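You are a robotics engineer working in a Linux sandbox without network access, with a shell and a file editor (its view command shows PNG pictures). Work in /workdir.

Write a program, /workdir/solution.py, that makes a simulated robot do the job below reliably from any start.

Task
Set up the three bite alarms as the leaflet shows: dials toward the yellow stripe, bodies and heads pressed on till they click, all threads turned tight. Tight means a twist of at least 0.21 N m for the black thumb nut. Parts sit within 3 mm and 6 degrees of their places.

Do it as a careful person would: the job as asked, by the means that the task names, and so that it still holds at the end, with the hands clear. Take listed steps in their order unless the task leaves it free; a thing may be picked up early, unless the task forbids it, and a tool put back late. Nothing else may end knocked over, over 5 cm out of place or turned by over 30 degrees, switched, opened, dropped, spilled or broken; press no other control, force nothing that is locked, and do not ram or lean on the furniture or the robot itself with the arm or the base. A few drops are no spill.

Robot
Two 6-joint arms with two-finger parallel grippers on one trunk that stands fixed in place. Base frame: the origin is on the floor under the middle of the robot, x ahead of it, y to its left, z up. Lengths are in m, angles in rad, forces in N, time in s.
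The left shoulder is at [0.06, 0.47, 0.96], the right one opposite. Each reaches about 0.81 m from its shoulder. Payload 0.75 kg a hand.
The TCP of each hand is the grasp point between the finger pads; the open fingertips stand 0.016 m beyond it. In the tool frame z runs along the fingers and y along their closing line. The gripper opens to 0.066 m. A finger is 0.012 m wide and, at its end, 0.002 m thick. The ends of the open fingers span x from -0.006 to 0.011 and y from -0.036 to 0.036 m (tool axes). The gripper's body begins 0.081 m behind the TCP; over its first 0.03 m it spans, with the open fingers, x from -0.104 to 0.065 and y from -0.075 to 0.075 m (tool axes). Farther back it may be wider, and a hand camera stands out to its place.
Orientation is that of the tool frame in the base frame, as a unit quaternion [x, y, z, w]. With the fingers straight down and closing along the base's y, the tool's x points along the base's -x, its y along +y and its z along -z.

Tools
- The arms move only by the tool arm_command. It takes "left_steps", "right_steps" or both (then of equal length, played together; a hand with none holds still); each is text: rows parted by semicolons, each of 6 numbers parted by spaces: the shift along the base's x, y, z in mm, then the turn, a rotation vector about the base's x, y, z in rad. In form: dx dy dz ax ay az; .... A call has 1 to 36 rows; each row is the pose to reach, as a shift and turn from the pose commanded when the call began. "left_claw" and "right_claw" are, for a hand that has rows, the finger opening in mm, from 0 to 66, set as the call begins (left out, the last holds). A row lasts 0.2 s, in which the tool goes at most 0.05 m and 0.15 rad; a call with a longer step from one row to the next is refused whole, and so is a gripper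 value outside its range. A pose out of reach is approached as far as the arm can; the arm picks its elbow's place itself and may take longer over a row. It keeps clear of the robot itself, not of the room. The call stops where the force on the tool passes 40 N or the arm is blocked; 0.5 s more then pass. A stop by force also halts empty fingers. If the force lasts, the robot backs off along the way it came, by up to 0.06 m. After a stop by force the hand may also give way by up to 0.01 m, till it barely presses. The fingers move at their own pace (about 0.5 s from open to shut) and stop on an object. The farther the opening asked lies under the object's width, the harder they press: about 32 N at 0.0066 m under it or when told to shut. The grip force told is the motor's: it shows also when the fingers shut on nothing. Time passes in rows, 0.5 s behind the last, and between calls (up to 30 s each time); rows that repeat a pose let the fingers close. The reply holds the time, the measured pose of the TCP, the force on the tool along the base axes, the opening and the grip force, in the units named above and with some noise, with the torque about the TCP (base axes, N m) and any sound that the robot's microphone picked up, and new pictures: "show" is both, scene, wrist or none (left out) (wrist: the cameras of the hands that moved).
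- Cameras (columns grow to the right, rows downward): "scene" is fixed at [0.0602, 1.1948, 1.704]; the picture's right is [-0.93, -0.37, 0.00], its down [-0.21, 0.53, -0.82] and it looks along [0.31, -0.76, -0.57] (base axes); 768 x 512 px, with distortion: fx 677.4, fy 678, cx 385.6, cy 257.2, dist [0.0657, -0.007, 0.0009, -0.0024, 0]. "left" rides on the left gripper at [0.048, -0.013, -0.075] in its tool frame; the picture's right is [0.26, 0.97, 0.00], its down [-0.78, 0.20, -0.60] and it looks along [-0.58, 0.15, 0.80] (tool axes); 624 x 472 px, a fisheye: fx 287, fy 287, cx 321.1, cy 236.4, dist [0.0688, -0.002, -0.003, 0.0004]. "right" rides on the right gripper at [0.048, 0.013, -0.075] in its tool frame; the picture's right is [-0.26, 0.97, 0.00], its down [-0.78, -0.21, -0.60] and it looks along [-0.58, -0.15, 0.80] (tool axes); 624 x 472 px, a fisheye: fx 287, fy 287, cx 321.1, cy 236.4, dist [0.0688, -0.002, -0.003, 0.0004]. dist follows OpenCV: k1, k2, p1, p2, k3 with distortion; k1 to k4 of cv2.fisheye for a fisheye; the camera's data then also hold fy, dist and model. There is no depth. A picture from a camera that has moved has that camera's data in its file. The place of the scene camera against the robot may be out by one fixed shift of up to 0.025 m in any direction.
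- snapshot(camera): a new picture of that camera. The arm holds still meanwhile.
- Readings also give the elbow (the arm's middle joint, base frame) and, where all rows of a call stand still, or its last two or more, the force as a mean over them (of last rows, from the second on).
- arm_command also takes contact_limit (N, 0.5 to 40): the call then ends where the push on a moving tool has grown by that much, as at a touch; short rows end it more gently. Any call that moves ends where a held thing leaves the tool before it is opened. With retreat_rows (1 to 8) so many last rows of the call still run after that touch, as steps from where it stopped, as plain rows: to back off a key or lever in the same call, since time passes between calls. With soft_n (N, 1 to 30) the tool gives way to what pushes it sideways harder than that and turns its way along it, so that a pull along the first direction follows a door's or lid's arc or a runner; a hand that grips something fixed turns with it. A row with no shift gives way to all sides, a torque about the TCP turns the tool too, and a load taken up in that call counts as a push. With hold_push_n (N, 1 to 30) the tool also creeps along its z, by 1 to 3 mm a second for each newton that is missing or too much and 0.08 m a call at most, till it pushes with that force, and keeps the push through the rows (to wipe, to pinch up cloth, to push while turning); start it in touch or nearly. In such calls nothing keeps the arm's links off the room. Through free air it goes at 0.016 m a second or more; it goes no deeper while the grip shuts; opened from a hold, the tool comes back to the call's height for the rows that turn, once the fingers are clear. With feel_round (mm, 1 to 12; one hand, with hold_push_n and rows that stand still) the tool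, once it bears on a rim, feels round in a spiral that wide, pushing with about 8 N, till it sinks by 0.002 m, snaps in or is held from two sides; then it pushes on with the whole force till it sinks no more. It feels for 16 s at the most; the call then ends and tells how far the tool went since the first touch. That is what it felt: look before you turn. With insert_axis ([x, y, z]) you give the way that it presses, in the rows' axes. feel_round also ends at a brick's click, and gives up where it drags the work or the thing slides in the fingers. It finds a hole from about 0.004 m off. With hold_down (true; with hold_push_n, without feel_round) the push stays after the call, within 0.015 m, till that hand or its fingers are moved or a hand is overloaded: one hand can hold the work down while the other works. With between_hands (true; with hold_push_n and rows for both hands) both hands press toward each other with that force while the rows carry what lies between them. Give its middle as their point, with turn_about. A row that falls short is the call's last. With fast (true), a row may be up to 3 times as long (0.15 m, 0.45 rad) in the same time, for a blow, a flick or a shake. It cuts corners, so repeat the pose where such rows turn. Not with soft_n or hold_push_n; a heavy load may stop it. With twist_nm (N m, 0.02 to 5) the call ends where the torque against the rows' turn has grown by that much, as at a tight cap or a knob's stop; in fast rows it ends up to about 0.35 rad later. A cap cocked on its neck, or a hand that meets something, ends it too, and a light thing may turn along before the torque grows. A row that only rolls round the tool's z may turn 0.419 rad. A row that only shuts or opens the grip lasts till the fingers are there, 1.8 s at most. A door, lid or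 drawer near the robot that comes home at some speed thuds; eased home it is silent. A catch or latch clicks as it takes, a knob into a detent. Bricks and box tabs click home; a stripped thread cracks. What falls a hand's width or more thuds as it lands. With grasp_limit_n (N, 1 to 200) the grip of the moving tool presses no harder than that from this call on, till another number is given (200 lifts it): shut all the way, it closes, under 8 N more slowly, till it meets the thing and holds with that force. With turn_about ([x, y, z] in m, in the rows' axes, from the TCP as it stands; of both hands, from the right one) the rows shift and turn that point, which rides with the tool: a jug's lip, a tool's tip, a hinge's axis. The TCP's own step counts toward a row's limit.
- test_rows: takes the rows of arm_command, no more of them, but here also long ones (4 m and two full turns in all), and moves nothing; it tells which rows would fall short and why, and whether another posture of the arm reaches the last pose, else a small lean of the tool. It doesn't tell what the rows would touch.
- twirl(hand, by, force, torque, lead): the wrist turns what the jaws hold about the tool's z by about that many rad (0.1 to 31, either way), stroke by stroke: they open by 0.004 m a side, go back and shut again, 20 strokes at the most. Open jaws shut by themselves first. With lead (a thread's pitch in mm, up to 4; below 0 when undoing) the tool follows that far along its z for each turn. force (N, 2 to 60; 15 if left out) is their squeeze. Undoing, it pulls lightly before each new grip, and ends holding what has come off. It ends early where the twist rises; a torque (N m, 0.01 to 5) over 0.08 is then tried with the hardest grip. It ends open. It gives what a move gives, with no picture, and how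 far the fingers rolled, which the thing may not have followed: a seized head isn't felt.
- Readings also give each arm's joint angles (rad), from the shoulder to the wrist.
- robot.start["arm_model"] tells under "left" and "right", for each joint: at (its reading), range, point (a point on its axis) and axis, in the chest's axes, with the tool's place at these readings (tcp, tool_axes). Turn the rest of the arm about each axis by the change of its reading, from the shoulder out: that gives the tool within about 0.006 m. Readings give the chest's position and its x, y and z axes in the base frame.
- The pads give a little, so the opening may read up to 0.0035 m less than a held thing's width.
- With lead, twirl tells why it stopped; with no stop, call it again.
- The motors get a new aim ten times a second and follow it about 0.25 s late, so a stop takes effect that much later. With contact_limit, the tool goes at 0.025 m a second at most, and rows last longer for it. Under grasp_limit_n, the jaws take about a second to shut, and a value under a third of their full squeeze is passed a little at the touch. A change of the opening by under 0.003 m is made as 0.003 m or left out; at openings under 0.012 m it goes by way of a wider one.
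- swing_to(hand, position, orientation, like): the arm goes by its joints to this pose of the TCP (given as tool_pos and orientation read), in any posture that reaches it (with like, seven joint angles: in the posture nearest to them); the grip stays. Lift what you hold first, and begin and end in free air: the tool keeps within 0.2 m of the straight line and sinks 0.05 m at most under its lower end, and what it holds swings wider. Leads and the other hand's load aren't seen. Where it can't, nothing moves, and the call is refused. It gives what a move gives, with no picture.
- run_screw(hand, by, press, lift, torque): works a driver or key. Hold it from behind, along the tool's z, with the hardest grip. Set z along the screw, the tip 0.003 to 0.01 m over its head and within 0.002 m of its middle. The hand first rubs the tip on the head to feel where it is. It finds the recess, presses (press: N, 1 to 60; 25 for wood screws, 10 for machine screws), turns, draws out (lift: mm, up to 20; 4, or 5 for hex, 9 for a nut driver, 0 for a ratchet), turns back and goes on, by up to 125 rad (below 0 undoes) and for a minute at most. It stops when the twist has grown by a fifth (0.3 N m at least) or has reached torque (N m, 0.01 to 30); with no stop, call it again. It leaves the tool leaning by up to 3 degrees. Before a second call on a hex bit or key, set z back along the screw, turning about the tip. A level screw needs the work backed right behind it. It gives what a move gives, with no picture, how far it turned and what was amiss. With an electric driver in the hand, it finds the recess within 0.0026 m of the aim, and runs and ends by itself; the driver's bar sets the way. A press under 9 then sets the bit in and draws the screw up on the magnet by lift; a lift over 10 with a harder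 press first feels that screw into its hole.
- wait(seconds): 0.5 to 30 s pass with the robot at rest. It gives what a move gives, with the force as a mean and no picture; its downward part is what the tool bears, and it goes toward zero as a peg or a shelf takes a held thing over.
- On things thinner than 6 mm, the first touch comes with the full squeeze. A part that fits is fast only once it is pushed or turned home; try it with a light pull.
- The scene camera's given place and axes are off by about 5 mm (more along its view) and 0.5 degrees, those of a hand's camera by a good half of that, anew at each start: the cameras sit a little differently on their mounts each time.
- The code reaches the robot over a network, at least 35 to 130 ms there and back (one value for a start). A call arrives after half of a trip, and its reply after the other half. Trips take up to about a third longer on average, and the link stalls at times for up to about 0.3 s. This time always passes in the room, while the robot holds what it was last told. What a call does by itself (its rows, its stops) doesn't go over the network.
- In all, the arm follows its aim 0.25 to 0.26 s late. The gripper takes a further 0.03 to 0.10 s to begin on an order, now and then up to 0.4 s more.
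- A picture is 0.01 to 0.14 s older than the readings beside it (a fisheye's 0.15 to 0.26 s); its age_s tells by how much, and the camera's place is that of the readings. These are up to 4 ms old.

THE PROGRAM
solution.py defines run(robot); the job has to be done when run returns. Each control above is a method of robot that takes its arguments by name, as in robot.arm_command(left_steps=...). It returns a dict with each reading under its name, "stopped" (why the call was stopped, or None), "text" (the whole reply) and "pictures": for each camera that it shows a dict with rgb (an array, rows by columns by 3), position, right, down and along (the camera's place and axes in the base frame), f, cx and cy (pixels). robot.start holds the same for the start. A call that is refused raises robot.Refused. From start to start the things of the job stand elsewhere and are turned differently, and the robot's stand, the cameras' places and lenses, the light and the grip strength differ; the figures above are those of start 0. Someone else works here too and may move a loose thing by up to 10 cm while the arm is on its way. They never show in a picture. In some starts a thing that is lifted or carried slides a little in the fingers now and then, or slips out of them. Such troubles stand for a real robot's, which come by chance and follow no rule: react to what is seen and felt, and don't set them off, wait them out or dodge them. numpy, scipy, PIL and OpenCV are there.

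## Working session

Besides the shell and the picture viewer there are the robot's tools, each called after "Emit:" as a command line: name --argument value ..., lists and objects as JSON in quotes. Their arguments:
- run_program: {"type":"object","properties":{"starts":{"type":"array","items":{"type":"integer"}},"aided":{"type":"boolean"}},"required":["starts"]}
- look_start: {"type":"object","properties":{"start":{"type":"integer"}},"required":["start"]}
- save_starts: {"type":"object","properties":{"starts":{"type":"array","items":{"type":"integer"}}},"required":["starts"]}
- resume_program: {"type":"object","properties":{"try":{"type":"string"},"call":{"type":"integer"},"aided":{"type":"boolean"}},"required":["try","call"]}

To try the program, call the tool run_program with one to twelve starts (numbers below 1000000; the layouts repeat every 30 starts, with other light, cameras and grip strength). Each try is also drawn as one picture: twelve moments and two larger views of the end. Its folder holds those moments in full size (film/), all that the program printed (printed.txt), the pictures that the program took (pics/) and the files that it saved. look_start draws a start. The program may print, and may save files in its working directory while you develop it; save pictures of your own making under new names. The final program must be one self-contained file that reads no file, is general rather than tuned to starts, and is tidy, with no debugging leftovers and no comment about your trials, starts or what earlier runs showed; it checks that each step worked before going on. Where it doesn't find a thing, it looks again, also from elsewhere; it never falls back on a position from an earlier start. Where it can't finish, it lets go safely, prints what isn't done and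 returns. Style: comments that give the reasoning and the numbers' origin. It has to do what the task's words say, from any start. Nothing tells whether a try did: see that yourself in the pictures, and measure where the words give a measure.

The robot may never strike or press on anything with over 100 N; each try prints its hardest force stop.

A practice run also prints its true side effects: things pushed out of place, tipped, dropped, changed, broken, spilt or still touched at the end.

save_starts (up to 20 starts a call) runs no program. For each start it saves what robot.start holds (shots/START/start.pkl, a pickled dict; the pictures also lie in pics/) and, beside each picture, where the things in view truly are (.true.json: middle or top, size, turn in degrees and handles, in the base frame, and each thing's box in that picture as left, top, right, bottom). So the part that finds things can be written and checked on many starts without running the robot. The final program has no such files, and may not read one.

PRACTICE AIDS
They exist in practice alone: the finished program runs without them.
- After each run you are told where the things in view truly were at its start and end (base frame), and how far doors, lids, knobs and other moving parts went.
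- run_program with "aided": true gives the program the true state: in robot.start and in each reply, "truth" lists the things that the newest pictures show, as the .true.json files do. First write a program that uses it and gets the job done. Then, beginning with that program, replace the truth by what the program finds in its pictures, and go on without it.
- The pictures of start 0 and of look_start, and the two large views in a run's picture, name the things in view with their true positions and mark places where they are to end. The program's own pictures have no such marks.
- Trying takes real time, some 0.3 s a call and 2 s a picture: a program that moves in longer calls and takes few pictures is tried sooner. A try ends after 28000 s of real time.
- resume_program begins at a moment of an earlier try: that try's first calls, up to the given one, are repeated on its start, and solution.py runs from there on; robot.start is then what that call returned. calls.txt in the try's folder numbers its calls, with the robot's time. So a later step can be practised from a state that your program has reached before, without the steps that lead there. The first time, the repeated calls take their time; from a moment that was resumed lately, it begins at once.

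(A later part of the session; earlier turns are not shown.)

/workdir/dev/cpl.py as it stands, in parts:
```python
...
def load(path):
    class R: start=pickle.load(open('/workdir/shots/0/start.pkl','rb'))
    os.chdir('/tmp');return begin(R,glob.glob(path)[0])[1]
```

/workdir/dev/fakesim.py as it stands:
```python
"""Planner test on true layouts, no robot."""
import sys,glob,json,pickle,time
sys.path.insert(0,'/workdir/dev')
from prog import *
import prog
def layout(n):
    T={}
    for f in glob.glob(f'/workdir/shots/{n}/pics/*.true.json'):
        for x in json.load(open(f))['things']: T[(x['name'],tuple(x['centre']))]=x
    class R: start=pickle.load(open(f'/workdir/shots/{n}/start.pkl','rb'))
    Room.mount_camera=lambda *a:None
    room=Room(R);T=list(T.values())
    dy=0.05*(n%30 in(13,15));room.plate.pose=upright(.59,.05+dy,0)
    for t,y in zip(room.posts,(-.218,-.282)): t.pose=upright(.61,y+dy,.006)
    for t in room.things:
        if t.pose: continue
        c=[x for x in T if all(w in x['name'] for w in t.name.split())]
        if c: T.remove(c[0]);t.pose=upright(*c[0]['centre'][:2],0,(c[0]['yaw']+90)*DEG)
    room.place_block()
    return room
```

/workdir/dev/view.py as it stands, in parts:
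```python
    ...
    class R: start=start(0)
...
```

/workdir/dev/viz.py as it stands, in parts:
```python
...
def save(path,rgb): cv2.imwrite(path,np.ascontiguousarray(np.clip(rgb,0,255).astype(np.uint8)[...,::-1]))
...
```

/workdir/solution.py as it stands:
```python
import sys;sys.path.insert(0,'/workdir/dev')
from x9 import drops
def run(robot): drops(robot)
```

```bash
cd /workdir; for n in 0 3 5 8 11 17; do echo "#### $n"; grep -v "HEARD\|doubt\|== " runs/024_start$n/notes.txt | cut -c1-190 | uniq -f1 | head -48; done
```

```text
#### 0
 15 take red body left 0 10 52 [458. 384.  -0.]
 20   took gap 43.0 [-0.5  0.1 -1.2  0.2  0.2  0. ] m0.81
 23   MOVED red body [492.  264.9   0. ] [ -0.1  29.3  16.7 -56.9 -70.2  10.3] 0.81
 23 DROPPED the red body slipped out of the fingers [474. 290.  74.]
 23 FOUND red body [464. 312.  15.] up [ 1.  0. -0.] z [-0.8  0.5 -0. ] m0.81 ([0.464, 0.31, 0.756], -123.0, 90)
 23 take red body left 180 50 52 [492. 294.  17.]
 30   took gap 43.0 [ 1.1 -0.8  0.6  1.  -0.2 -0.7] m0.80
 35   put [332.  51.   0.] [ 0.4  0.5  0.8  0.3 -0.   1. ] seen 0.75
 35 FOUND red body [330.  50.  34.] up [0. 0. 1.] z [ 0. -0.  1.] m0.75 ([0.334, 0.049, 0.773], -60.0, 0)
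 35 take nut left -75 25 12.5 [ 340. -107.   -0.]
 39   took gap 28.8 [ 0.8  0.4  2.6  1.  -1.4 -0.4] m0.84
 42 DROPPED the nut slipped out of the fingers [405. -29.  73.]
 49   MOVED nut [403.6 -32.1   0. ] [ -39.9  -19.    12.8   17.1 -105.6  -95.5] 0.84
 49 FOUND nut [359. -44.  13.] up [ 1.  0. -0.] z [-0.6  0.8 -0. ] m0.84 ([0.354, -0.038, 0.748], -127.0, 180)
 49 PRINT stand 4: no way to take the nut
 49 FOUND nut [359. -44.  13.] up [ 1.  0. -0.] z [-0.6  0.8 -0. ] m0.84 ([0.354, -0.038, 0.748], -127.0, 180)
 49 PRINT stand 4: no way to take the nut
 49 FOUND nut [359. -44.  13.] up [ 1.  0. -0.] z [-0.6  0.8 -0. ] m0.84 ([0.354, -0.038, 0.748], -127.0, 180)
 49 PRINT stand 4: no way to take the nut
 49 FOUND nut [359. -44.  13.] up [ 1.  0. -0.] z [-0.6  0.8 -0. ] m0.84 ([0.354, -0.038, 0.748], -127.0, 180)
 49 PRINT stand 4: no way to take the nut
 49 FOUND nut [359. -44.  13.] up [ 1.  0. -0.] z [-0.6  0.8 -0. ] m0.84 ([0.354, -0.038, 0.748], -127.0, 180)
 49 PRINT stand 4: no way to take the nut
 49 FOUND nut [359. -44.  13.] up [ 1.  0. -0.] z [-0.6  0.8 -0. ] m0.84 ([0.354, -0.038, 0.748], -127.0, 180)
 49 PRINT stand 4: no way to take the nut
 49 take post right 0 15 85 [ 612. -282.    6.]
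 53   took gap 15.0 [ 0.6 -1.9  1.4  1.2  0.1  0.6] m0.76
 56 DROPPED the post slipped out of the fingers [ 465. -219.  114.]
 58   MOVED post [ 487.6 -188.9    0. ] [ -8.2 -13.8   5.8  79.4 -47.2  -0.4] 0.87
 58 FOUND post [ 447. -258.    3.] up [ 1.  0. -0.] z [-0.5 -0.9 -0. ] m0.87 ([0.444, -0.257, 0.748], -124.0, 90)
 58 take post right 0 -50 85 [ 479. -203.    6.]
 60 STOP stopped in row 6 (right hand): the force on the tool passed its limit at 46 N (the readings are from after the stop); the commanded pose is now the me
 62   MOVED post [ 478.1 -202.6    7.5] [ -66.  -105.7   -1.2    6.3  -11.4  177.8] 0.58
 64   MOVED post [ 412.1 -308.3    6.3] [  68.4  108.    -0.5   -3.1    2.5 -179.7] 0.87
 64 PRINT stand 0: the post is not where it was
 64 FOUND post [ 447. -255.    6.] up [ 1. -0.  0.] z [-0.5 -0.8  0. ] m0.87 ([0.444, -0.257, 0.748], -124.0, 90)
 64 take post right 0 -120 85 [ 481. -200.    6.]
 68   took gap 15.2 [-0.9 -2.6  1.3  0.9  0.6  2.3] m0.83
 72   put [ 362. -405.    8.] [-5.9 -1.8 -2.5 -1.1  2.9 -0.3] seen 0.81
 72 FOUND post [ 324. -352.    6.] up [ 1.  -0.1  0. ] z [-0.5  0.9  0. ] m0.81 ([0.322, -0.351, 0.748], 119.0, 90)
 72 take post right 0 -70 85 [ 356. -407.    6.]
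 79   took gap 15.2 [ 1.7  0.8  0.8 -0.1  0.6 -0.5] m0.83
 83   put [ 330. -300.    0.] [ 2.9 -0.6  0.3 -0.7 -0.5  2.2] seen 0.83
 83 FOUND post [ 332. -300.   64.] up [-0. -0.  1.] z [-0.  0.  1.] m0.83 ([0.331, -0.3, 0.804], 89.0, 0)
 83 take battery right 0 25 38 [ 620. -389.    0.]
 88   took gap 25.5 [-0.8  0.2 -0.8 -0.4 -0.   0.5] m0.89
 91 DROPPED the battery slipped out of the fingers [414. -78.  76.]
 91 FOUND battery [407. -84.  26.] up [-0.  0.  1.] z [0. 0. 1.] m0.69 ([0.407, -0.085, 0.764], -36.0, 0)
#### 3
 13 take blue body left 0 15 52 [599. 213.   0.]
 18   took gap 43.0 [ 1.3  0.2 -2.5  0.  -0.2 -0.1] m0.74
 21 DROPPED the blue body slipped out of the fingers [389. 267. 124.]
 22   MOVED blue body [411.5 266.9   0. ] [-37.4   4.7  15.3 -20.7 -88.7  -3.8] 0.89
 22 FOUND blue body [342. 281.  13.] up [ 1.  0. -0.] z [-1.   0.3 -0. ] m0.89 ([0.342, 0.283, 0.756], -105.0, 90)
 22 take blue body left 0 -120 52 [374. 272.  15.]
 29   took gap 43.0 [-1.3 -0.1 -0.3  0.3  0.   0.7] m0.85
 33   put [397. 179.  19.] [-4.7  2.1 -5.3 -0.4  1.3 -0.4] seen 0.80
 33 FOUND blue body [375. 152.  13.] up [1. 0. 0.] z [-0.5 -0.9  0. ] m0.80 ([0.376, 0.156, 0.756], -30.0, 90)
 33 take blue body left 180 50 52 [392. 181.  14.]
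 38   took gap 43.0 [ 0.3  1.  -0.1 -1.  -0.5  0.4] m0.82
 42   put [332.  51.   0.] [ 1.5 -0.7 -1.2 -0.  -0.  -0.7] seen 0.73
 42 FOUND blue body [331.  49.  32.] up [ 0. -0.  1.] z [-0.  0.  1.] m0.73 ([0.336, 0.055, 0.773], -60.0, 0)
 42 take blue head left 0 10 26 [540. 298.   0.]
 46   took gap 42.8 [ 1.8  0.4 -1.  -0.4  0.5 -0.3] m0.76
 49 DROPPED the blue head slipped out of the fingers [415. 267. 120.]
 51   MOVED blue head [424.5 269.1   0. ] [-13.9   4.7  17.9 -13.4 -89.   -8.6] 0.77
 51 FOUND blue head [381. 281.  18.] up [1. 0. 0.] z [-1.   0.2  0. ] m0.77 ([0.383, 0.285, 0.756], -104.0, 90)
 51 take blue head left 180 50 26 [411. 274.  18.]
 52 REACH ["hed as far as the arm can: row 30 (row 30: the arm would meet the robot's body; short by 0.009 m and 0.07 rad)"]
 55 REACH ["ached as far as the arm can: row 2 (row 2: the arm would meet the robot's body; short by 0.006 m and 0.07 rad)"]
 55 PRINT stand 2: it found no way there; nothing moved
 55 FOUND blue head [381. 281.  16.] up [ 1.  0. -0.] z [-1.   0.2 -0. ] m0.85 ([0.383, 0.285, 0.756], -104.0, 90)
 55 take blue head left 180 50 26 [410. 274.  16.]
 56 REACH ["oached as far as the arm can: row 1 (row 1: the arm would meet the robot's body; short by 0.003 m and 0.0 rad)"]
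 56 PRINT stand 2: it found no way there; nothing moved
 56 FOUND blue head [381. 281.  16.] up [ 1.  0. -0.] z [-1.   0.2 -0. ] m0.85 ([0.383, 0.285, 0.756], -104.0, 90)
 56 take blue head left 180 50 26 [410. 274.  16.]
 57 REACH ["oached as far as the arm can: row 1 (row 1: the arm would meet the robot's body; short by 0.005 m and 0.0 rad)"]
 57 PRINT stand 2: it found no way there; nothing moved
 57 FOUND blue head [381. 281.  16.] up [ 1.  0. -0.] z [-1.   0.2 -0. ] m0.85 ([0.383, 0.285, 0.756], -104.0, 90)
 57 take blue head left 180 50 26 [410. 274.  16.]
 58 REACH ["oached as far as the arm can: row 1 (row 1: the arm would meet the robot's body; short by 0.004 m and 0.0 rad)"]
 58 PRINT stand 2: it found no way there; nothing moved
 58 FOUND blue head [381. 281.  16.] up [ 1.  0. -0.] z [-1.   0.2 -0. ] m0.85 ([0.383, 0.285, 0.756], -104.0, 90)
 58 take blue head left 180 50 26 [410. 274.  16.]
 65   took gap 42.8 [-2.6  0.3  2.4 -0.1 -0.3 -0. ] m0.76
 69   put [430. 200.   0.] [-1.4  2.2 -0.8  0.5 -1.9  0.5] seen 0.88
 69 FOUND blue head [428. 202.  29.] up [-0. -0.  1.] z [-0. -0.  1.] m0.88 ([0.428, 0.206, 0.77], 90.0, 0)
 69 take post right 0 15 85 [ 608. -288.    6.]
 74   took gap 15.1 [ 2.   1.1 -0.7 -1.   0.6 -0.3] m0.82
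 77 DROPPED the post slipped out of the fingers [ 467. -167.  129.]
 79   MOVED post [ 507.2 -180.3    0. ] [-113.8   64.2    7.5   33.    86.8  -14. ] 0.86
 79 FOUND post [ 449. -148.    5.] up [-1. -0. -0.] z [ 0.9 -0.5 -0. ] m0.86 ([0.424, -0.133, 0.753], -118.0, 85)
 79 take post right 180 -70 85 [ 393. -116.    7.]
 86   SLID [-4.1 -0.1  0.7  0.5  0.4 -1.2] gap 15.1 seen 0.54
 86   took gap 15.1 [-4.   1.4  2.7  0.5  0.2 -1.2] m0.54
 88   SLID [ 5.8 -0.  -2.3 -0.5  1.5 -0.2] gap 15.1 seen 0.64
#### 5
  7   MOVED plate [593.4  57.7   0. ] [ -0.2 -13.9  -0.    0.   -0.2   0.1] 0.81
 26 take green body left 0 10 52 [492. 382.  -0.]
 30   took gap 43.0 [-0.4 -0.2 -1.9  0.4  0.2 -0.3] m0.81
 33 DROPPED the green body slipped out of the fingers [391. -49.  90.]
 35   MOVED green body [430.3 -55.5   0. ] [-62.4   1.3  67.4 179.6  -7.4   0. ] 0.64
 35 FOUND green body [366. -54.  34.] up [ 0.  0. -1.] z [ 0. -0. -1.] m0.64 ([0.356, -0.057, 0.756], -90.0, 90)
 35 take green body right 90 -130 53 [368. -54.  67.]
 36 PRINT stand 1: the green body is not where it was
 38 FOUND green body [366. -54.  35.] up [ 0.  0. -1.] z [ 0. -0. -1.] m0.64 ([0.356, -0.057, 0.756], -90.0, 90)
 38 take green body right 90 -130 53 [368. -54.  68.]
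 39 PRINT stand 1: the green body is not where it was
 41 FOUND green body [367. -55.  35.] up [ 0.  0. -1.] z [ 0. -0. -1.] m0.65 ([0.356, -0.057, 0.756], -90.0, 90)
 41 take green body right 90 -130 53 [368. -54.  68.]
 42 PRINT stand 1: the green body is not where it was
 44 FOUND green body [367. -55.  35.] up [ 0.  0. -1.] z [ 0. -0. -1.] m0.67 ([0.356, -0.057, 0.756], -90.0, 90)
 44 take green body right 90 -130 53 [368. -54.  69.]
 45 PRINT stand 1: the green body is not where it was
 47 FOUND green body [367. -55.  35.] up [ 0.  0. -1.] z [ 0. -0. -1.] m0.66 ([0.356, -0.057, 0.756], -90.0, 90)
 47 take green body right 90 -130 53 [368. -54.  69.]
 48 PRINT stand 1: the green body is not where it was
 50 FOUND green body [367. -55.  36.] up [ 0.  0. -1.] z [ 0. -0. -1.] m0.66 ([0.356, -0.057, 0.756], -90.0, 90)
 50 take green body right 90 -130 53 [368. -54.  69.]
 51 PRINT stand 1: the green body is not where it was
 51 take blue head left 0 10 26 [525. 308.  -0.]
 56   took gap 42.8 [ 1.   0.2 -0.5  0.1  0.1 -0.5] m0.78
 59 DROPPED the blue head slipped out of the fingers [521. 275.  99.]
 60   MOVED blue head [534.6 288.1   0. ] [-29.   -7.   16.5  61.4 -68.2   8.3] 0.88
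 60 FOUND blue head [485. 259.  16.] up [ 1. -0. -0.] z [-0.7 -0.7 -0. ] m0.88 ([0.481, 0.263, 0.756], -42.0, 90)
 60 PRINT stand 2: no way to take the blue head
 60 FOUND blue head [485. 259.  16.] up [ 1. -0. -0.] z [-0.7 -0.7 -0. ] m0.88 ([0.481, 0.263, 0.756], -42.0, 90)
 60 PRINT stand 2: no way to take the blue head
 60 FOUND blue head [485. 259.  16.] up [ 1. -0. -0.] z [-0.7 -0.7 -0. ] m0.88 ([0.481, 0.263, 0.756], -42.0, 90)
 60 PRINT stand 2: no way to take the blue head
 60 FOUND blue head [485. 259.  16.] up [ 1. -0. -0.] z [-0.7 -0.7 -0. ] m0.88 ([0.481, 0.263, 0.756], -42.0, 90)
 60 PRINT stand 2: no way to take the blue head
 60 FOUND blue head [485. 259.  16.] up [ 1. -0. -0.] z [-0.7 -0.7 -0. ] m0.88 ([0.481, 0.263, 0.756], -42.0, 90)
 60 PRINT stand 2: no way to take the blue head
 60 FOUND blue head [485. 259.  16.] up [ 1. -0. -0.] z [-0.7 -0.7 -0. ] m0.88 ([0.481, 0.263, 0.756], -42.0, 90)
 60 PRINT stand 2: no way to take the blue head
 60 take battery right -90 10 38 [ 468. -396.    0.]
 65   took gap 16.6 [ 1.   0.9 -2.7 -1.5 -0.9  0.7] m0.71
 68 DROPPED the battery slipped out of the fingers [ 429. -268.  103.]
 69   MOVED battery [ 453.1 -279.1    0. ] [  -0.1   34.6    9.5  -15.7 -108.4 -100.8] 0.68
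 69 FOUND battery [ 447. -221.    9.] up [ 1.  -0.1 -0. ] z [-0.2  1.  -0. ] m0.68 ([0.447, -0.217, 0.749], 14.0, 90)
 69 take battery right 0 -50 38 [ 453. -244.   10.]
 73   took gap 25.4 [ 1.5 -1.1  0.7  0.7  1.5  1.7] m0.60
 74   SLID [0. 0. 0. 0. 0. 0.] gap 25.4 missed 0.18
 75   SLID [0. 0. 0. 0. 0. 0.] gap 25.4 missed 0.16
#### 8
 13 take nut right -45 10 12.5 [ 350. -216.   -0.]
 18   took gap 28.5 [-0.8 -0.5  0.4  1.2 -0.6 -1.1] m0.85
 21 DROPPED the nut slipped out of the fingers [ 513. -148.  110.]
 22   MOVED nut [ 523.9 -145.5    0. ] [-49.2 -11.   -1.2  -1.2  -2.  -57.6] 0.89
 22 FOUND nut [ 475. -156.    7.] up [ 0. -0.  1.] z [-0.  0.  1.] m0.89 ([0.475, -0.156, 0.748], -40.0, 0)
 22 take blue body left 0 10 52 [503. 257.   0.]
 27   took gap 42.9 [-0.7  0.3 -1.  -0.2  0.2 -0.1] m0.81
 30 DROPPED the blue body slipped out of the fingers [389. 131. 119.]
 31   MOVED blue body [418.6 120.6   0. ] [-25.3   8.6  15.4 -23.3 -88.2   0.1] 0.80
 31 FOUND blue body [361. 138.  13.] up [ 1.  0. -0.] z [-1.   0.2 -0. ] m0.80 ([0.36, 0.137, 0.756], -105.0, 90)
 31 take blue body left 0 -100 52 [393. 129.  15.]
 36   took gap 43.3 [-0.5  0.1  0.4  0.3  0.4  0.2] m0.84
 40   put [409. 167.  19.] [-0.9  2.4 -3.3  0.9  0.4 -0.6] seen 0.91
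 40 FOUND blue body [379. 153.  14.] up [ 1.  0. -0.] z [-0.9 -0.5 -0. ] m0.91 ([0.378, 0.152, 0.756], -60.0, 90)
 40 take blue body left 0 -50 52 [408. 169.  16.]
 44   took gap 43.3 [-0.6 -0.8 -2.5  0.8 -0.4  0.9] m0.50
 48   put [331. 402.   0.] [-2.8  0.6  1.3  0.4  0.2  0.2] seen 0.75
 48 FOUND blue body [327. 400.  35.] up [0. 0. 1.] z [ 0. -0.  1.] m0.75 ([0.329, 0.399, 0.773], -30.0, 0)
 48 take green head left 0 15 26 [566. 239.  -0.]
 54   took gap 42.9 [-0.7  0.2 -0.7 -0.  -0.5 -0.1] m0.78
 57 DROPPED the green head slipped out of the fingers [431. 186. 108.]
 57 FOUND green head [454. 201.  30.] up [0. 0. 1.] z [-0. -0.  1.] m0.89 ([0.454, 0.202, 0.77], -56.0, 0)
 57 take battery right 90 15 38 [ 519. -333.    0.]
 62   took gap 16.4 [ 0.7  0.7 -3.1 -1.1  0.4 -0.1] m0.69
 65 DROPPED the battery slipped out of the fingers [ 395. -248.   88.]
 66   MOVED battery [ 405.9 -264.9    0. ] [ -6.4   8.8  14.3 -97.3  82.9 125.5] 0.65
 66 FOUND battery [ 381. -240.   14.] up [ 0. -1. -0.] z [-0.8  0.7 -0. ] m0.65 ([0.384, -0.241, 0.753], 139.0, 90)
 66 take battery right 90 60 38 [ 400. -256.   14.]
 71   took gap 16.4 [ 1.6 -0.3  0.2 -0.3  0.5 -0.7] m0.87
 76   put [ 430. -300.    0.] [-0.9 -3.7 -2.2  6.8 -0.4  1.6] seen 0.85
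 76 FOUND battery [ 429. -307.   22.] up [-0.  -0.1  1. ] z [-0.  -0.1  1. ] m0.85 ([0.431, -0.302, 0.764], -90.0, 0)
#### 11
  4   MOVED red body [440.4 379.8  -0. ] [18.9 -1.5 -0.   0.  -0.  -3.1] 0.82
 13 take battery right -90 15 38 [ 596. -420.    0.]
 18   took gap 16.4 [-0.2  0.3  0.3 -0.4 -0.2 -0.3] m0.79
 21 DROPPED the battery slipped out of the fingers [ 428. -258.  114.]
 23   MOVED battery [ 437.9 -239.6    0. ] [ -8.1  -9.9  13.3  75.5 -48.7   1.7] 0.84
 23 FOUND battery [ 417. -270.   13.] up [-0. -1.  0.] z [-0.5 -0.8  0. ] m0.84 ([0.415, -0.27, 0.753], 57.0, 90)
 23 take battery right 90 50 38 [ 430. -250.   13.]
 28   took gap 16.4 [ 1.1 -0.3  0.2  0.1 -0.2 -0.5] m0.79
 32   put [ 430. -100.    0.] [ 2.2 -0.5  1.4 -0.6  0.2 -0.5] seen 0.85
 32 FOUND battery [ 432. -100.   25.] up [-0. -0.  1.] z [0. 0. 1.] m0.85 ([0.431, -0.1, 0.764], -91.0, 0)
 32 take nut right 90 10 12.5 [ 398. -155.   -0.]
 36   took gap 28.7 [-0.1 -0.   0.8 -1.6  0.1  0.7] m0.82
 39 DROPPED the nut slipped out of the fingers [409.  19.  74.]
 41   MOVED nut [421.7  20.6   0. ] [ 10.   -4.4  13.4  89.8   5.1 -11. ] 0.93
 41 FOUND nut [431.   8.  13.] up [-1.  0.  0.] z [-0.1 -1.   0. ] m0.93 ([0.429, 0.008, 0.755], 175.0, 90)
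 41 take nut left 15 100 12.5 [432.  16.  13.]
 45   took gap 28.5 [ 0.9 -0.   0.8 -0.4 -0.6 -1. ] m0.78
 49   MOVED nut [320.4 155.   15. ] [ -6.9 -10.6   0.   76.4 -46.1  -0.4] 0.85
 49   put [323. 154.  15.] [ -9.2  -9.8   0.   76.4 -45.9  -0.6] seen 0.85
 49 FOUND nut [321. 140.  15.] up [-0.  1.  0.] z [ 0.8 -0.5  0. ] m0.85 ([0.32, 0.14, 0.755], 58.0, 90)
 49 take nut left -90 80 12.5 [313. 144.  15.]
 54   took gap 28.7 [0.2 0.5 0.8 0.  0.1 0.5] m0.87
 58   put [326. 157.  15.] [ 5.4  3.2 -0.9  0.1 -0.1  0.4] seen 0.89
 58 FOUND nut [335. 153.  14.] up [ 0.  1. -0.] z [ 0.5 -0.9 -0. ] m0.89 ([0.337, 0.155, 0.755], -151.0, 90)
 58 take nut left -90 50 12.5 [331. 161.  14.]
 62   took gap 28.2 [-1.8  0.5  0.9 -0.1 -0.6  0.1] m0.67
 66   put [430.  -0.   0.] [ 1.2  0.1 -0.8 -0.2 -1.2 -0.4] seen 0.83
 66 FOUND nut [431.   0.   8.] up [-0. -0.  1.] z [-0.  0.  1.] m0.83 ([0.428, 0.001, 0.748], -11.0, 0)
 66 take post right 0 15 85 [ 611. -282.    5.]
 71   took gap 15.1 [ 1.4 -2.   0.5  1.2  0.1 -0.3] m0.82
 74 DROPPED the post slipped out of the fingers [402.  80. 127.]
 76   MOVED post [448.   89.2   0. ] [-120.4  -24.4    7.8  -85.6   45.2  -59.3] 0.77
 76 FOUND post [386.  90.   7.] up [-0. -1. -0.] z [ 0.9  0.4 -0. ] m0.77 ([0.361, 0.08, 0.748], -151.0, 90)
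 76 take post left -90 -60 85 [328.  65.   8.]
 77 PRINT stand 0: the post is not where it was
 78 FOUND post [386.  90.   7.] up [-0. -1. -0.] z [ 0.9  0.4 -0. ] m0.85 ([0.361, 0.08, 0.748], -151.0, 90)
 78 take post left -90 -70 85 [328.  64.   9.]
 79 PRINT stand 0: the post is not where it was
 80 FOUND post [386.  90.   7.] up [-0. -1. -0.] z [ 0.9  0.4 -0. ] m0.85 ([0.361, 0.08, 0.748], -151.0, 90)
 80 take post left -90 -70 85 [328.  64.   9.]
 81 PRINT stand 0: the post is not where it was
 82 FOUND post [387.  90.   7.] up [-0. -1. -0.] z [ 0.9  0.4 -0. ] m0.85 ([0.361, 0.08, 0.748], -151.0, 90)
 82 take post left -90 -70 85 [328.  64.   9.]
 83 PRINT stand 0: the post is not where it was
 84 FOUND post [387.  90.   7.] up [-0. -1. -0.] z [ 0.9  0.4 -0. ] m0.85 ([0.361, 0.08, 0.748], -151.0, 90)
 84 take post left -90 -70 85 [328.  64.   9.]
 85 PRINT stand 0: the post is not where it was
 86 FOUND post [387.  90.   7.] up [-0. -1. -0.] z [ 0.9  0.4 -0. ] m0.86 ([0.361, 0.08, 0.748], -151.0, 90)
#### 17
 13 take blue body left 0 10 40 [592. 237.  -0.]
 18   took gap 43.2 [ 0.8  0.4 -2.2 -0.4  0.2 -0.1] m0.79
 21 DROPPED the blue body slipped out of the fingers [451.  81.  81.]
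 22   MOVED blue body [449.4  81.9   0. ] [18.6 -9.2 13.9 39.6 81.8 41.9] 0.83
 22 FOUND blue body [501.  73.  17.] up [-1.  0.  0.] z [1. 0. 0.] m0.83 ([0.498, 0.069, 0.756], -90.0, 90)
 22 take blue body left 0 120 52 [468.  73.  14.]
 27   took gap 43.2 [-0.1  0.6 -2.4  0.5 -0.1  0.1] m0.64
 31   put [301. -33.  16.] [ 2.1 -0.5 -1.1  0.1 -0.5  0.1] seen 0.87
 31 FOUND blue body [332. -50.  17.] up [-1.  0.  0.] z [ 0.9 -0.5  0. ] m0.87 ([0.329, -0.054, 0.756], -120.0, 90)
 31 take blue body right 180 -50 52 [303. -34.  15.]
 37   took gap 43.2 [-1.7  0.5  0.  -0.4  0.1 -0.6] m0.34
 41   put [ 482. -150.    0.] [-3.   1.  -1.7  0.2  0.4  0.3] seen 0.70
 41 FOUND blue body [ 477. -149.   32.] up [-0.  0.  1.] z [ 0. -0.  1.] m0.70 ([0.477, -0.153, 0.773], -90.0, 0)
 41 take battery right 90 20 38 [ 545. -309.    0.]
 45   took gap 16.6 [ 0.   0.7 -3.2 -1.3  0.3  0.8] m0.83
 48 DROPPED the battery slipped out of the fingers [ 405. -208.   99.]
 49   MOVED battery [ 398.7 -216.3    0. ] [-12.5 -14.   14.   66.2 -60.    0.3] 0.81
 49 FOUND battery [ 370. -248.   14.] up [0. 1. 0.] z [-0.7 -0.7  0. ] m0.81 ([0.37, -0.252, 0.753], -126.0, 90)
 49 take battery right -90 50 38 [ 386. -230.   14.]
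 55   took gap 16.6 [ 1.4 -1.3  0.6  2.   0.6  0.3] m0.86
 59   put [ 430. -400.    0.] [-0.9 -1.3  0.8 -0.1  0.2  0.2] seen 0.71
 59 FOUND battery [ 429. -401.   25.] up [0. 0. 1.] z [0. 0. 1.] m0.71 ([0.427, -0.403, 0.764], 91.0, 0)
 59 take post right 0 15 85 [ 613. -279.    6.]
 65   took gap 15.1 [ 1.4 -0.5 -0.5  0.2 -0.1  0. ] m0.79
 65 PRINT drop 0: a pose is out of the right arm's reach
 69   put [330.  50.   0.] [-0.4  0.8 -0.   0.1 -0.  -0.6] seen 0.85
 69 take post right 0 15 85 [330.  51.  -0.]
 73   SLID [-0.4 -1.3  0.5  1.  -0.2  6.2] gap 15.1 seen 0.68
 73   took gap 15.1 [ 0.1 -0.3  2.3  1.  -0.4  6.2] m0.68
 76   SLID [ 3.  -0.9 -1.7 -0.1 -1.2  0.5] gap 15.1 seen 0.49
 77   SLID [ 0.3 -0.4  3.6 -0.4 -0.5  0.6] gap 15.1 seen 0.65
 83   put [330.  50.   0.] [ 2.  -2.   0.  -0.  -0.1  0.9] seen 0.59
 83 FOUND post [332.  48.  64.] up [-0. -0.  1.] z [-0.  0.  1.] m0.59 ([0.329, 0.042, 0.804], 8.0, 0)
 83 take blue head left 0 10 26 [563. 362.   0.]
 88   took gap 43.0 [-0.4  0.1 -1.1  0.1 -0.3 -0.4] m0.84
 91 DROPPED the blue head slipped out of the fingers [394. 275.  87.]
 95   MOVED blue head [404.1 286.9   0. ] [-34.1 -11.6  -0.1   0.8   5.3  -3.1] 0.74
 95 FOUND blue head [373. 275.  30.] up [-0.1  0.1  1. ] z [ 0.1 -0.   1. ] m0.74 ([0.358, 0.263, 0.756], -69.0, 90)
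```

```bash
cd /workdir; python - <<'E'
import pickle,sys,numpy as np
sys.path.insert(0,'dev');import prog
np.set_printoptions(suppress=True,precision=3,linewidth=200)
L=pickle.load(open('runs/024_start0/log.pkl','rb'))
for c in L['calls'][57:63]:
    r=c['r'];print(c['n'],c['name'],len(c['k'].get('right_steps','').split(';')),np.array(r['right_tool_pos']),r['right_ft_force'],r['right_joint angles'],(r['stopped'] or '')[:60])
for l in L['looks']:
    if 57<l['n']<64: print(l['n'],l['tool'].p,l['tool'].R[:,2],l['tool'].R[:,0],[(t[0],t[1].p,t[3]) for t in l['things'] if t[0]=='post'])
E
cat dev/view.py; python dev/view.py 024_start0 58 59 62
```

```text
58 arm_command 24 [ 0.42 -0.24  0.95] [8.0, 6.2, -1.3] [0.614, 0.192, 0.0, 1.707, -0.113, 1.11, 0.66] 
59 arm_command 24 [ 0.423 -0.31   0.785] [-3.9, 0.1, 4.8] [0.141, 0.436, 0.0, 2.304, 1.754, 0.579, -2.396] 
60 arm_command 6 [ 0.436 -0.291  0.761] [0.8, 0.1, 2.2] [0.178, 0.553, 0.0, 2.22, 1.829, 0.602, -2.431] stopped in row 6 (right hand): the force on the tool passed 
61 swing_to 1 [ 0.436 -0.291  0.761] [4.2, 1.9, -0.3] [0.178, 0.553, 0.0, 2.22, 1.827, 0.602, -2.431] 
"""view.py RUN n[:crop] ... : overlays of logged looks; crop = f (full), l (load), or thing index"""
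import sys,pickle,json,glob;sys.path.insert(0,'/workdir/dev')
from prog import *
exec(open('/workdir/dev/viz.py').read())
from PIL import Image
def picdata(f):
    d=json.load(open(f[:-4]+'.json'));d['rgb']=np.array(Image.open(f).convert('RGB'));return d
def shapes():
    class R: start=start(0)
    m=Room.mount_camera;Room.mount_camera=lambda *a:None;r=Room(R);Room.mount_camera=m;return r
def picmap(run,log):
    ns=[c['n'] for c in log['calls'] if c.get('pics',c['k'].get('show','none')!='none')]
    fs=sorted(glob.glob(run+'/pics/*t.png'),key=lambda f:int(f.split('/')[-1].split('_')[0]))
    return dict(zip(ns[::-1],fs[::-1]))
def getrun(tag):
    run=glob.glob(f'/workdir/runs/{tag}*')[0];log=pickle.load(open(run+'/log.pkl','rb'));return run,log,picmap(run,log)
if __name__=='__main__':
    run,log,PM=getrun(sys.argv[1]);L={l['n']:l for l in log['looks']};R=shapes();ims=[]
    for a in sys.argv[2:]:
        n,_,crop=a.partition(':');l=L[min(L,key=lambda k:abs(k-int(n)))];pic=Picture(picdata(PM[l['n']]),l['balance'])
        items=[Item(t.shape,p) for t,(_,p,held,_,_) in zip(R.things,l['things']) if p and not held]
        if l['load'] is not None: items.insert(0,Item(R.things[l['load']].shape,l['mount'].inv@l['grip'],None,True))
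        items.append(Item(fingers(round(l['gap']/MM)),l['mount'].inv,None,True,False))
        if l['block']: items.append(Item(R.block.shape,l['block'],measured=False))
        if crop[:1]=='r': items=[];crop=crop[1:]
        k=dict(s=1,crop=(0,0,624,472)) if not crop else dict(s=2,crop=(156,100,468,336)) if crop=='c' else dict(s=2,crop=(156,20,468,256)) if crop=='b' else dict(s=4,crop=tuple(w-int(v)+d for v,d,w in zip(crop.split(',')*2,(-78,-59,78,59),(624,472)*2)))
        ims.append(label(draw(pic,items,l['eye'],**k),'%d %s'%(l['n'],' '.join('%s%s%.0f'%(t[0][0]+t[0].split()[-1][:3],t[3][0],t[4]*100) for t in l['things'] if t[3] and t[1]))))
    sheet(ims,min(len(ims),2 if len(ims)==4 else 3))Traceback (most recent call last):
  File "<stdin>", line 6, in <module>
KeyError: 'right_tool_pos'
```

View /tmp/a.png

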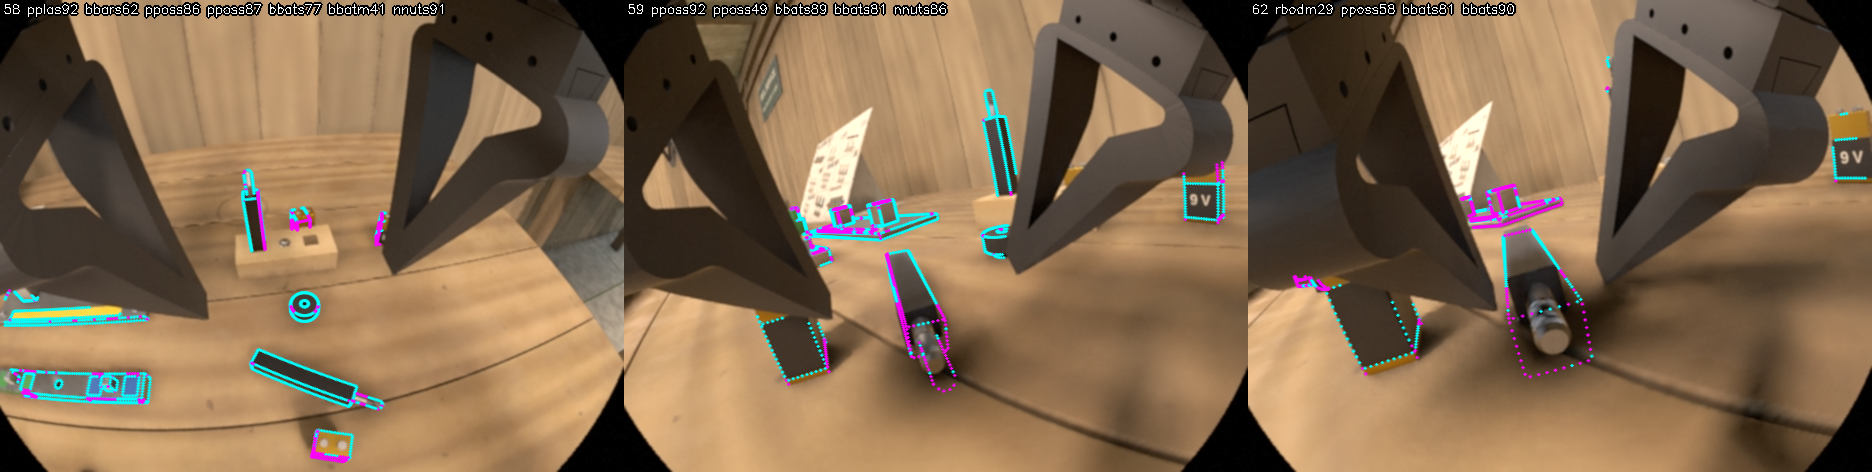

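```bash
cd /workdir; python dev/view.py 024_start5 35 36 37; cp /tmp/a.png /tmp/a1.png; python dev/view.py 024_start17 92 93 95; cp /tmp/a.png /tmp/a2.png;  python dev/view.py 024_start0 43 44 49; cp /tmp/a.png /tmp/a3.png; python -c "
from PIL import Image
ims=[Image.open('/tmp/a%d.png'%i) for i in (1,2,3)];s=Image.new('RGB',(ims[0].width,sum(i.height for i in ims)))
for k,i in enumerate(ims): s.paste(i,(0,k*i.height))
s.save('/tmp/a.png')"; ls dev
```

```text
__pycache__
build.py
camlib.py
cpl.py
data.py
dry.py
ex1.py
ex2.py
ex3.py
ex4.py
ex5.py
exlib.py
fakesim.py
fitall.py
fitbat.py
fitbody.py
fithead.py
fitparts.py
harness.py
kin0.py
lag.py
ld.py
loadtest.py
mk.sh
mont.py
pecks.py
prog.py
replay.py
rl.py
rs.py
survey.py
sv.py
t_survey.py
view.py
viz.py
x1.py
x2.py
x3.py
x4.py
x5.py
x6.py
x7.py
x8.py
x9.py
xl.py
zoom.py
```

View /tmp/a.png

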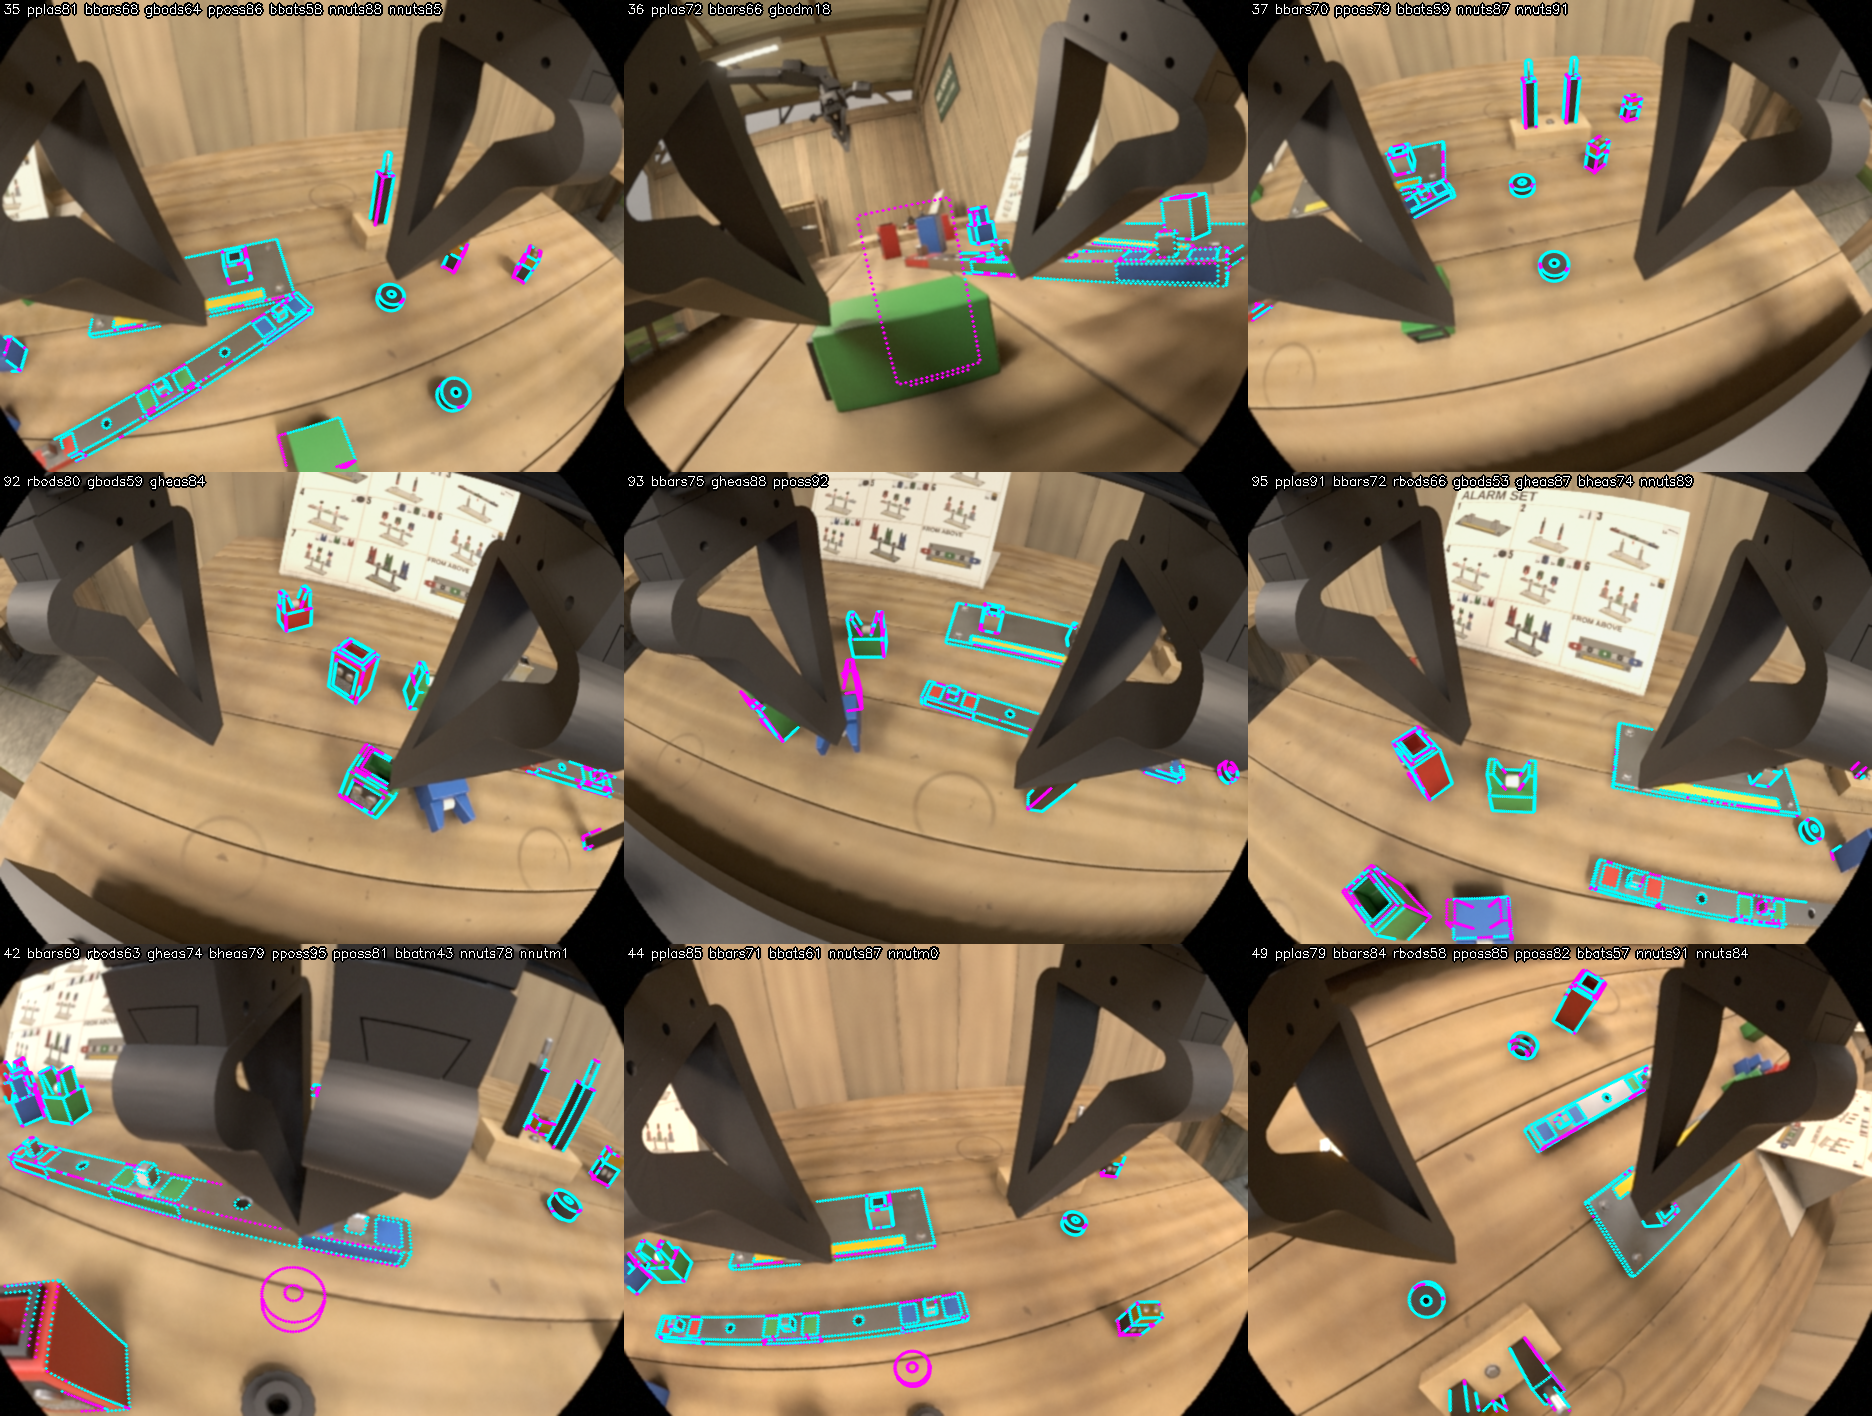

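```bash
cd /workdir; cat dev/rs.py; cat dev/dry.py | head -70; cat /tmp/sub.py
```

```text
"""Replay the survey pictures of a run through Room.see: rs.py RUN"""
import sys;sys.path.insert(0,'/workdir/dev')
from view import *
def fresh(run):
    n=int(run.split('start')[-1].split('_')[0])
    class R: start=dict(globals()['start'](n%30))
    R.start['pictures']={a:picdata(f'{run}/pics/000_{a}.png') for a in('left','right')}
    return Room(R)
def feed(room,c,PM):
    name='left' if 'left_steps' in c['k'] else 'right';arm=room.arms[name=='right']
    arm.read(c['r']);arm.picture=picdata(PM[c['n']]);return arm
if __name__=='__main__':
    run,log,PM=getrun(sys.argv[1]);room=fresh(run)
    _w=Sight.weigh
    def weigh(s,thing,pose,score):
        r=_w(s,thing,pose,score)
        if thing.name in sys.argv[2:]: print('   ',thing.name,(pose.p*1000).round(),'score %.2f worth %.1f'%(score,r[0]))
        return r
    Sight.weigh=weigh
    _g=Sight.guesses
    def guesses(s,thing,*a):
        r=list(_g(s,thing,*a));b=max(r,key=lambda g:g[0])
        if thing.name in sys.argv[2:]: print('  guess',thing.name,(b[1].p*1000).round(),'%.2f'%b[0])
        return r
    Sight.guesses=guesses
    for c in log['calls']:
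        if c['n'] in PM:
            arm=feed(room,c,PM);room.see(arm,[t for t in room.things if not t.pose or t.state=='missed']);print(c['n'],[t.name for t in room.things if not t.pose])
            if all(t.pose for t in room.things) or c['n']>22: break
"""Dry run of solution.py on a kinematic stand-in with a perfect eye: python dev/dry.py START [cp]"""
import sys,os,runpy,time
exec(open('/workdir/dev/fakesim.py').read())
CP=len(sys.argv)>2;n=int(sys.argv[1]);true=layout(n);D='/tmp/dry%s'%os.environ.get('D','');os.makedirs(D,exist_ok=True);os.chdir(D);os.system('rm -f %s/*'%D)
def mount(room,arm,data): arm.balance=np.ones(3,np.float32);arm.mount=Pose((.048,0,-.075),np.array([[0,1,0],[-.8,0,-.6],[-.6,0,.8]]).T)
Room.mount_camera=mount
def see(room,arm,floor=0):
    room.block.pose=room.block.pose or true.block.pose
    for a,b in zip(room.things,true.things):
        if not a.pose: a.pose=b.pose
        a.state,a.match,a.doubted,a.sightings="seen",.8,False,3
        if a.place: a.pose=a.place.pose
Room.see=see
def local(name):
    w=sys._getframe()
    while w and name not in w.f_locals: w=w.f_back
    return w and w.f_locals[name]
class Fake:
    Refused=ValueError
    start=pickle.load(open(f'/workdir/shots/{n}/start.pkl','rb'))
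    def __init__(s): s.r=dict(s.start,text='');s.cmd={};s.A={h:Arm(s,h) for h in('left','right')}
    def put(s,h):
        A=s.A[h];q=joints_for(s.cmd[h]);assert q is not None
        q=np.clip(A.q,q-A.lead(q,1),q-A.lead(q,-1));A.q=q
        s.r=dict(s.r,stopped=None,text='');s.r[h+'_joint angles']=np.insert(q*A.signs,2,0);s.r['clock']+=1;return s.r
    def snapshot(s,camera): return s.r
    def swing_to(s,hand,position,orientation,like):
        s.cmd[hand]=Pose(np.array(position)-s.A[hand].shoulder-TABLE*EZ,Rotation.from_quat(orientation).as_matrix());return s.put(hand)
    def arm_command(s,**k):
        h='left' if 'left_steps' in k else 'right';R=np.array([list(map(float,x.split())) for x in k[h+'_steps'].split(';')])*([1e-3]*3+[1]*3)
        P=[s.cmd[h]]+[s.cmd[h]+x for x in R];D=np.array([b-a for a,b in zip(P,P[1:])])
        assert len(R)<=36 and np.linalg.norm(D[:,:3],axis=1).max()<.05 and np.linalg.norm(D[:,3:],axis=1).max()<.15
        for p in P[1:]: s.cmd[h]=p;s.put(h);s.r['clock']-=.8
        if h+'_claw' in k:
            g=local('grasp');s.r[h+'_finger_gap']=k[h+'_claw']*MM or (g.width-.001 if g else .029)
        r=s.put(h);arm,place=local('arm'),local('place')
        if place and arm.load and (arm.tool_at(s.A[h].q)@arm.grip-place.pose)[2]<0:
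            q=s.A[h].q=arm.joints(place.pose@arm.grip.inv);r[h+'_joint angles']=np.insert(q*arm.signs,2,0)
            if local('force')==16 and local('clicks') is not None: r['text']='heard: snap'
        if 'twist_nm' in k and (s.__dict__.__setitem__('k',s.__dict__.get('k',0)+1) or s.k%5 in(4,0)): r['stopped']='torque'
        return r
F=Fake()
if CP:
    import harness;_b=harness.begin
    def begin(robot,cp):
        link,job=_b(robot,cp)
        for a in job.arms: F.cmd[a.name]=linkage(a.aim)[0];F.A[a.name].q=a.q;F.r[a.name+'_joint angles']=np.insert(a.q*a.signs,2,0);F.r[a.name+'_finger_gap']=a.gap
        return link,job
    harness.begin=begin
t0=time.time();runpy.run_path('/workdir/solution.py')['run'](F);print('dry: %.0fs cpu, %.0fs robot'%(time.time()-t0,F.r['clock']))
def sub(p,*pairs):
    p='/workdir/src/'+p;s=open(p).read()
    for a,b in pairs:
        if isinstance(a,tuple): a=s[s.index(a[0]):s.index(a[1],s.index(a[0])) if a[1] else None]
        assert a in s,a
        s=s.replace(a,b)
    open(p,'w').write(s)
```

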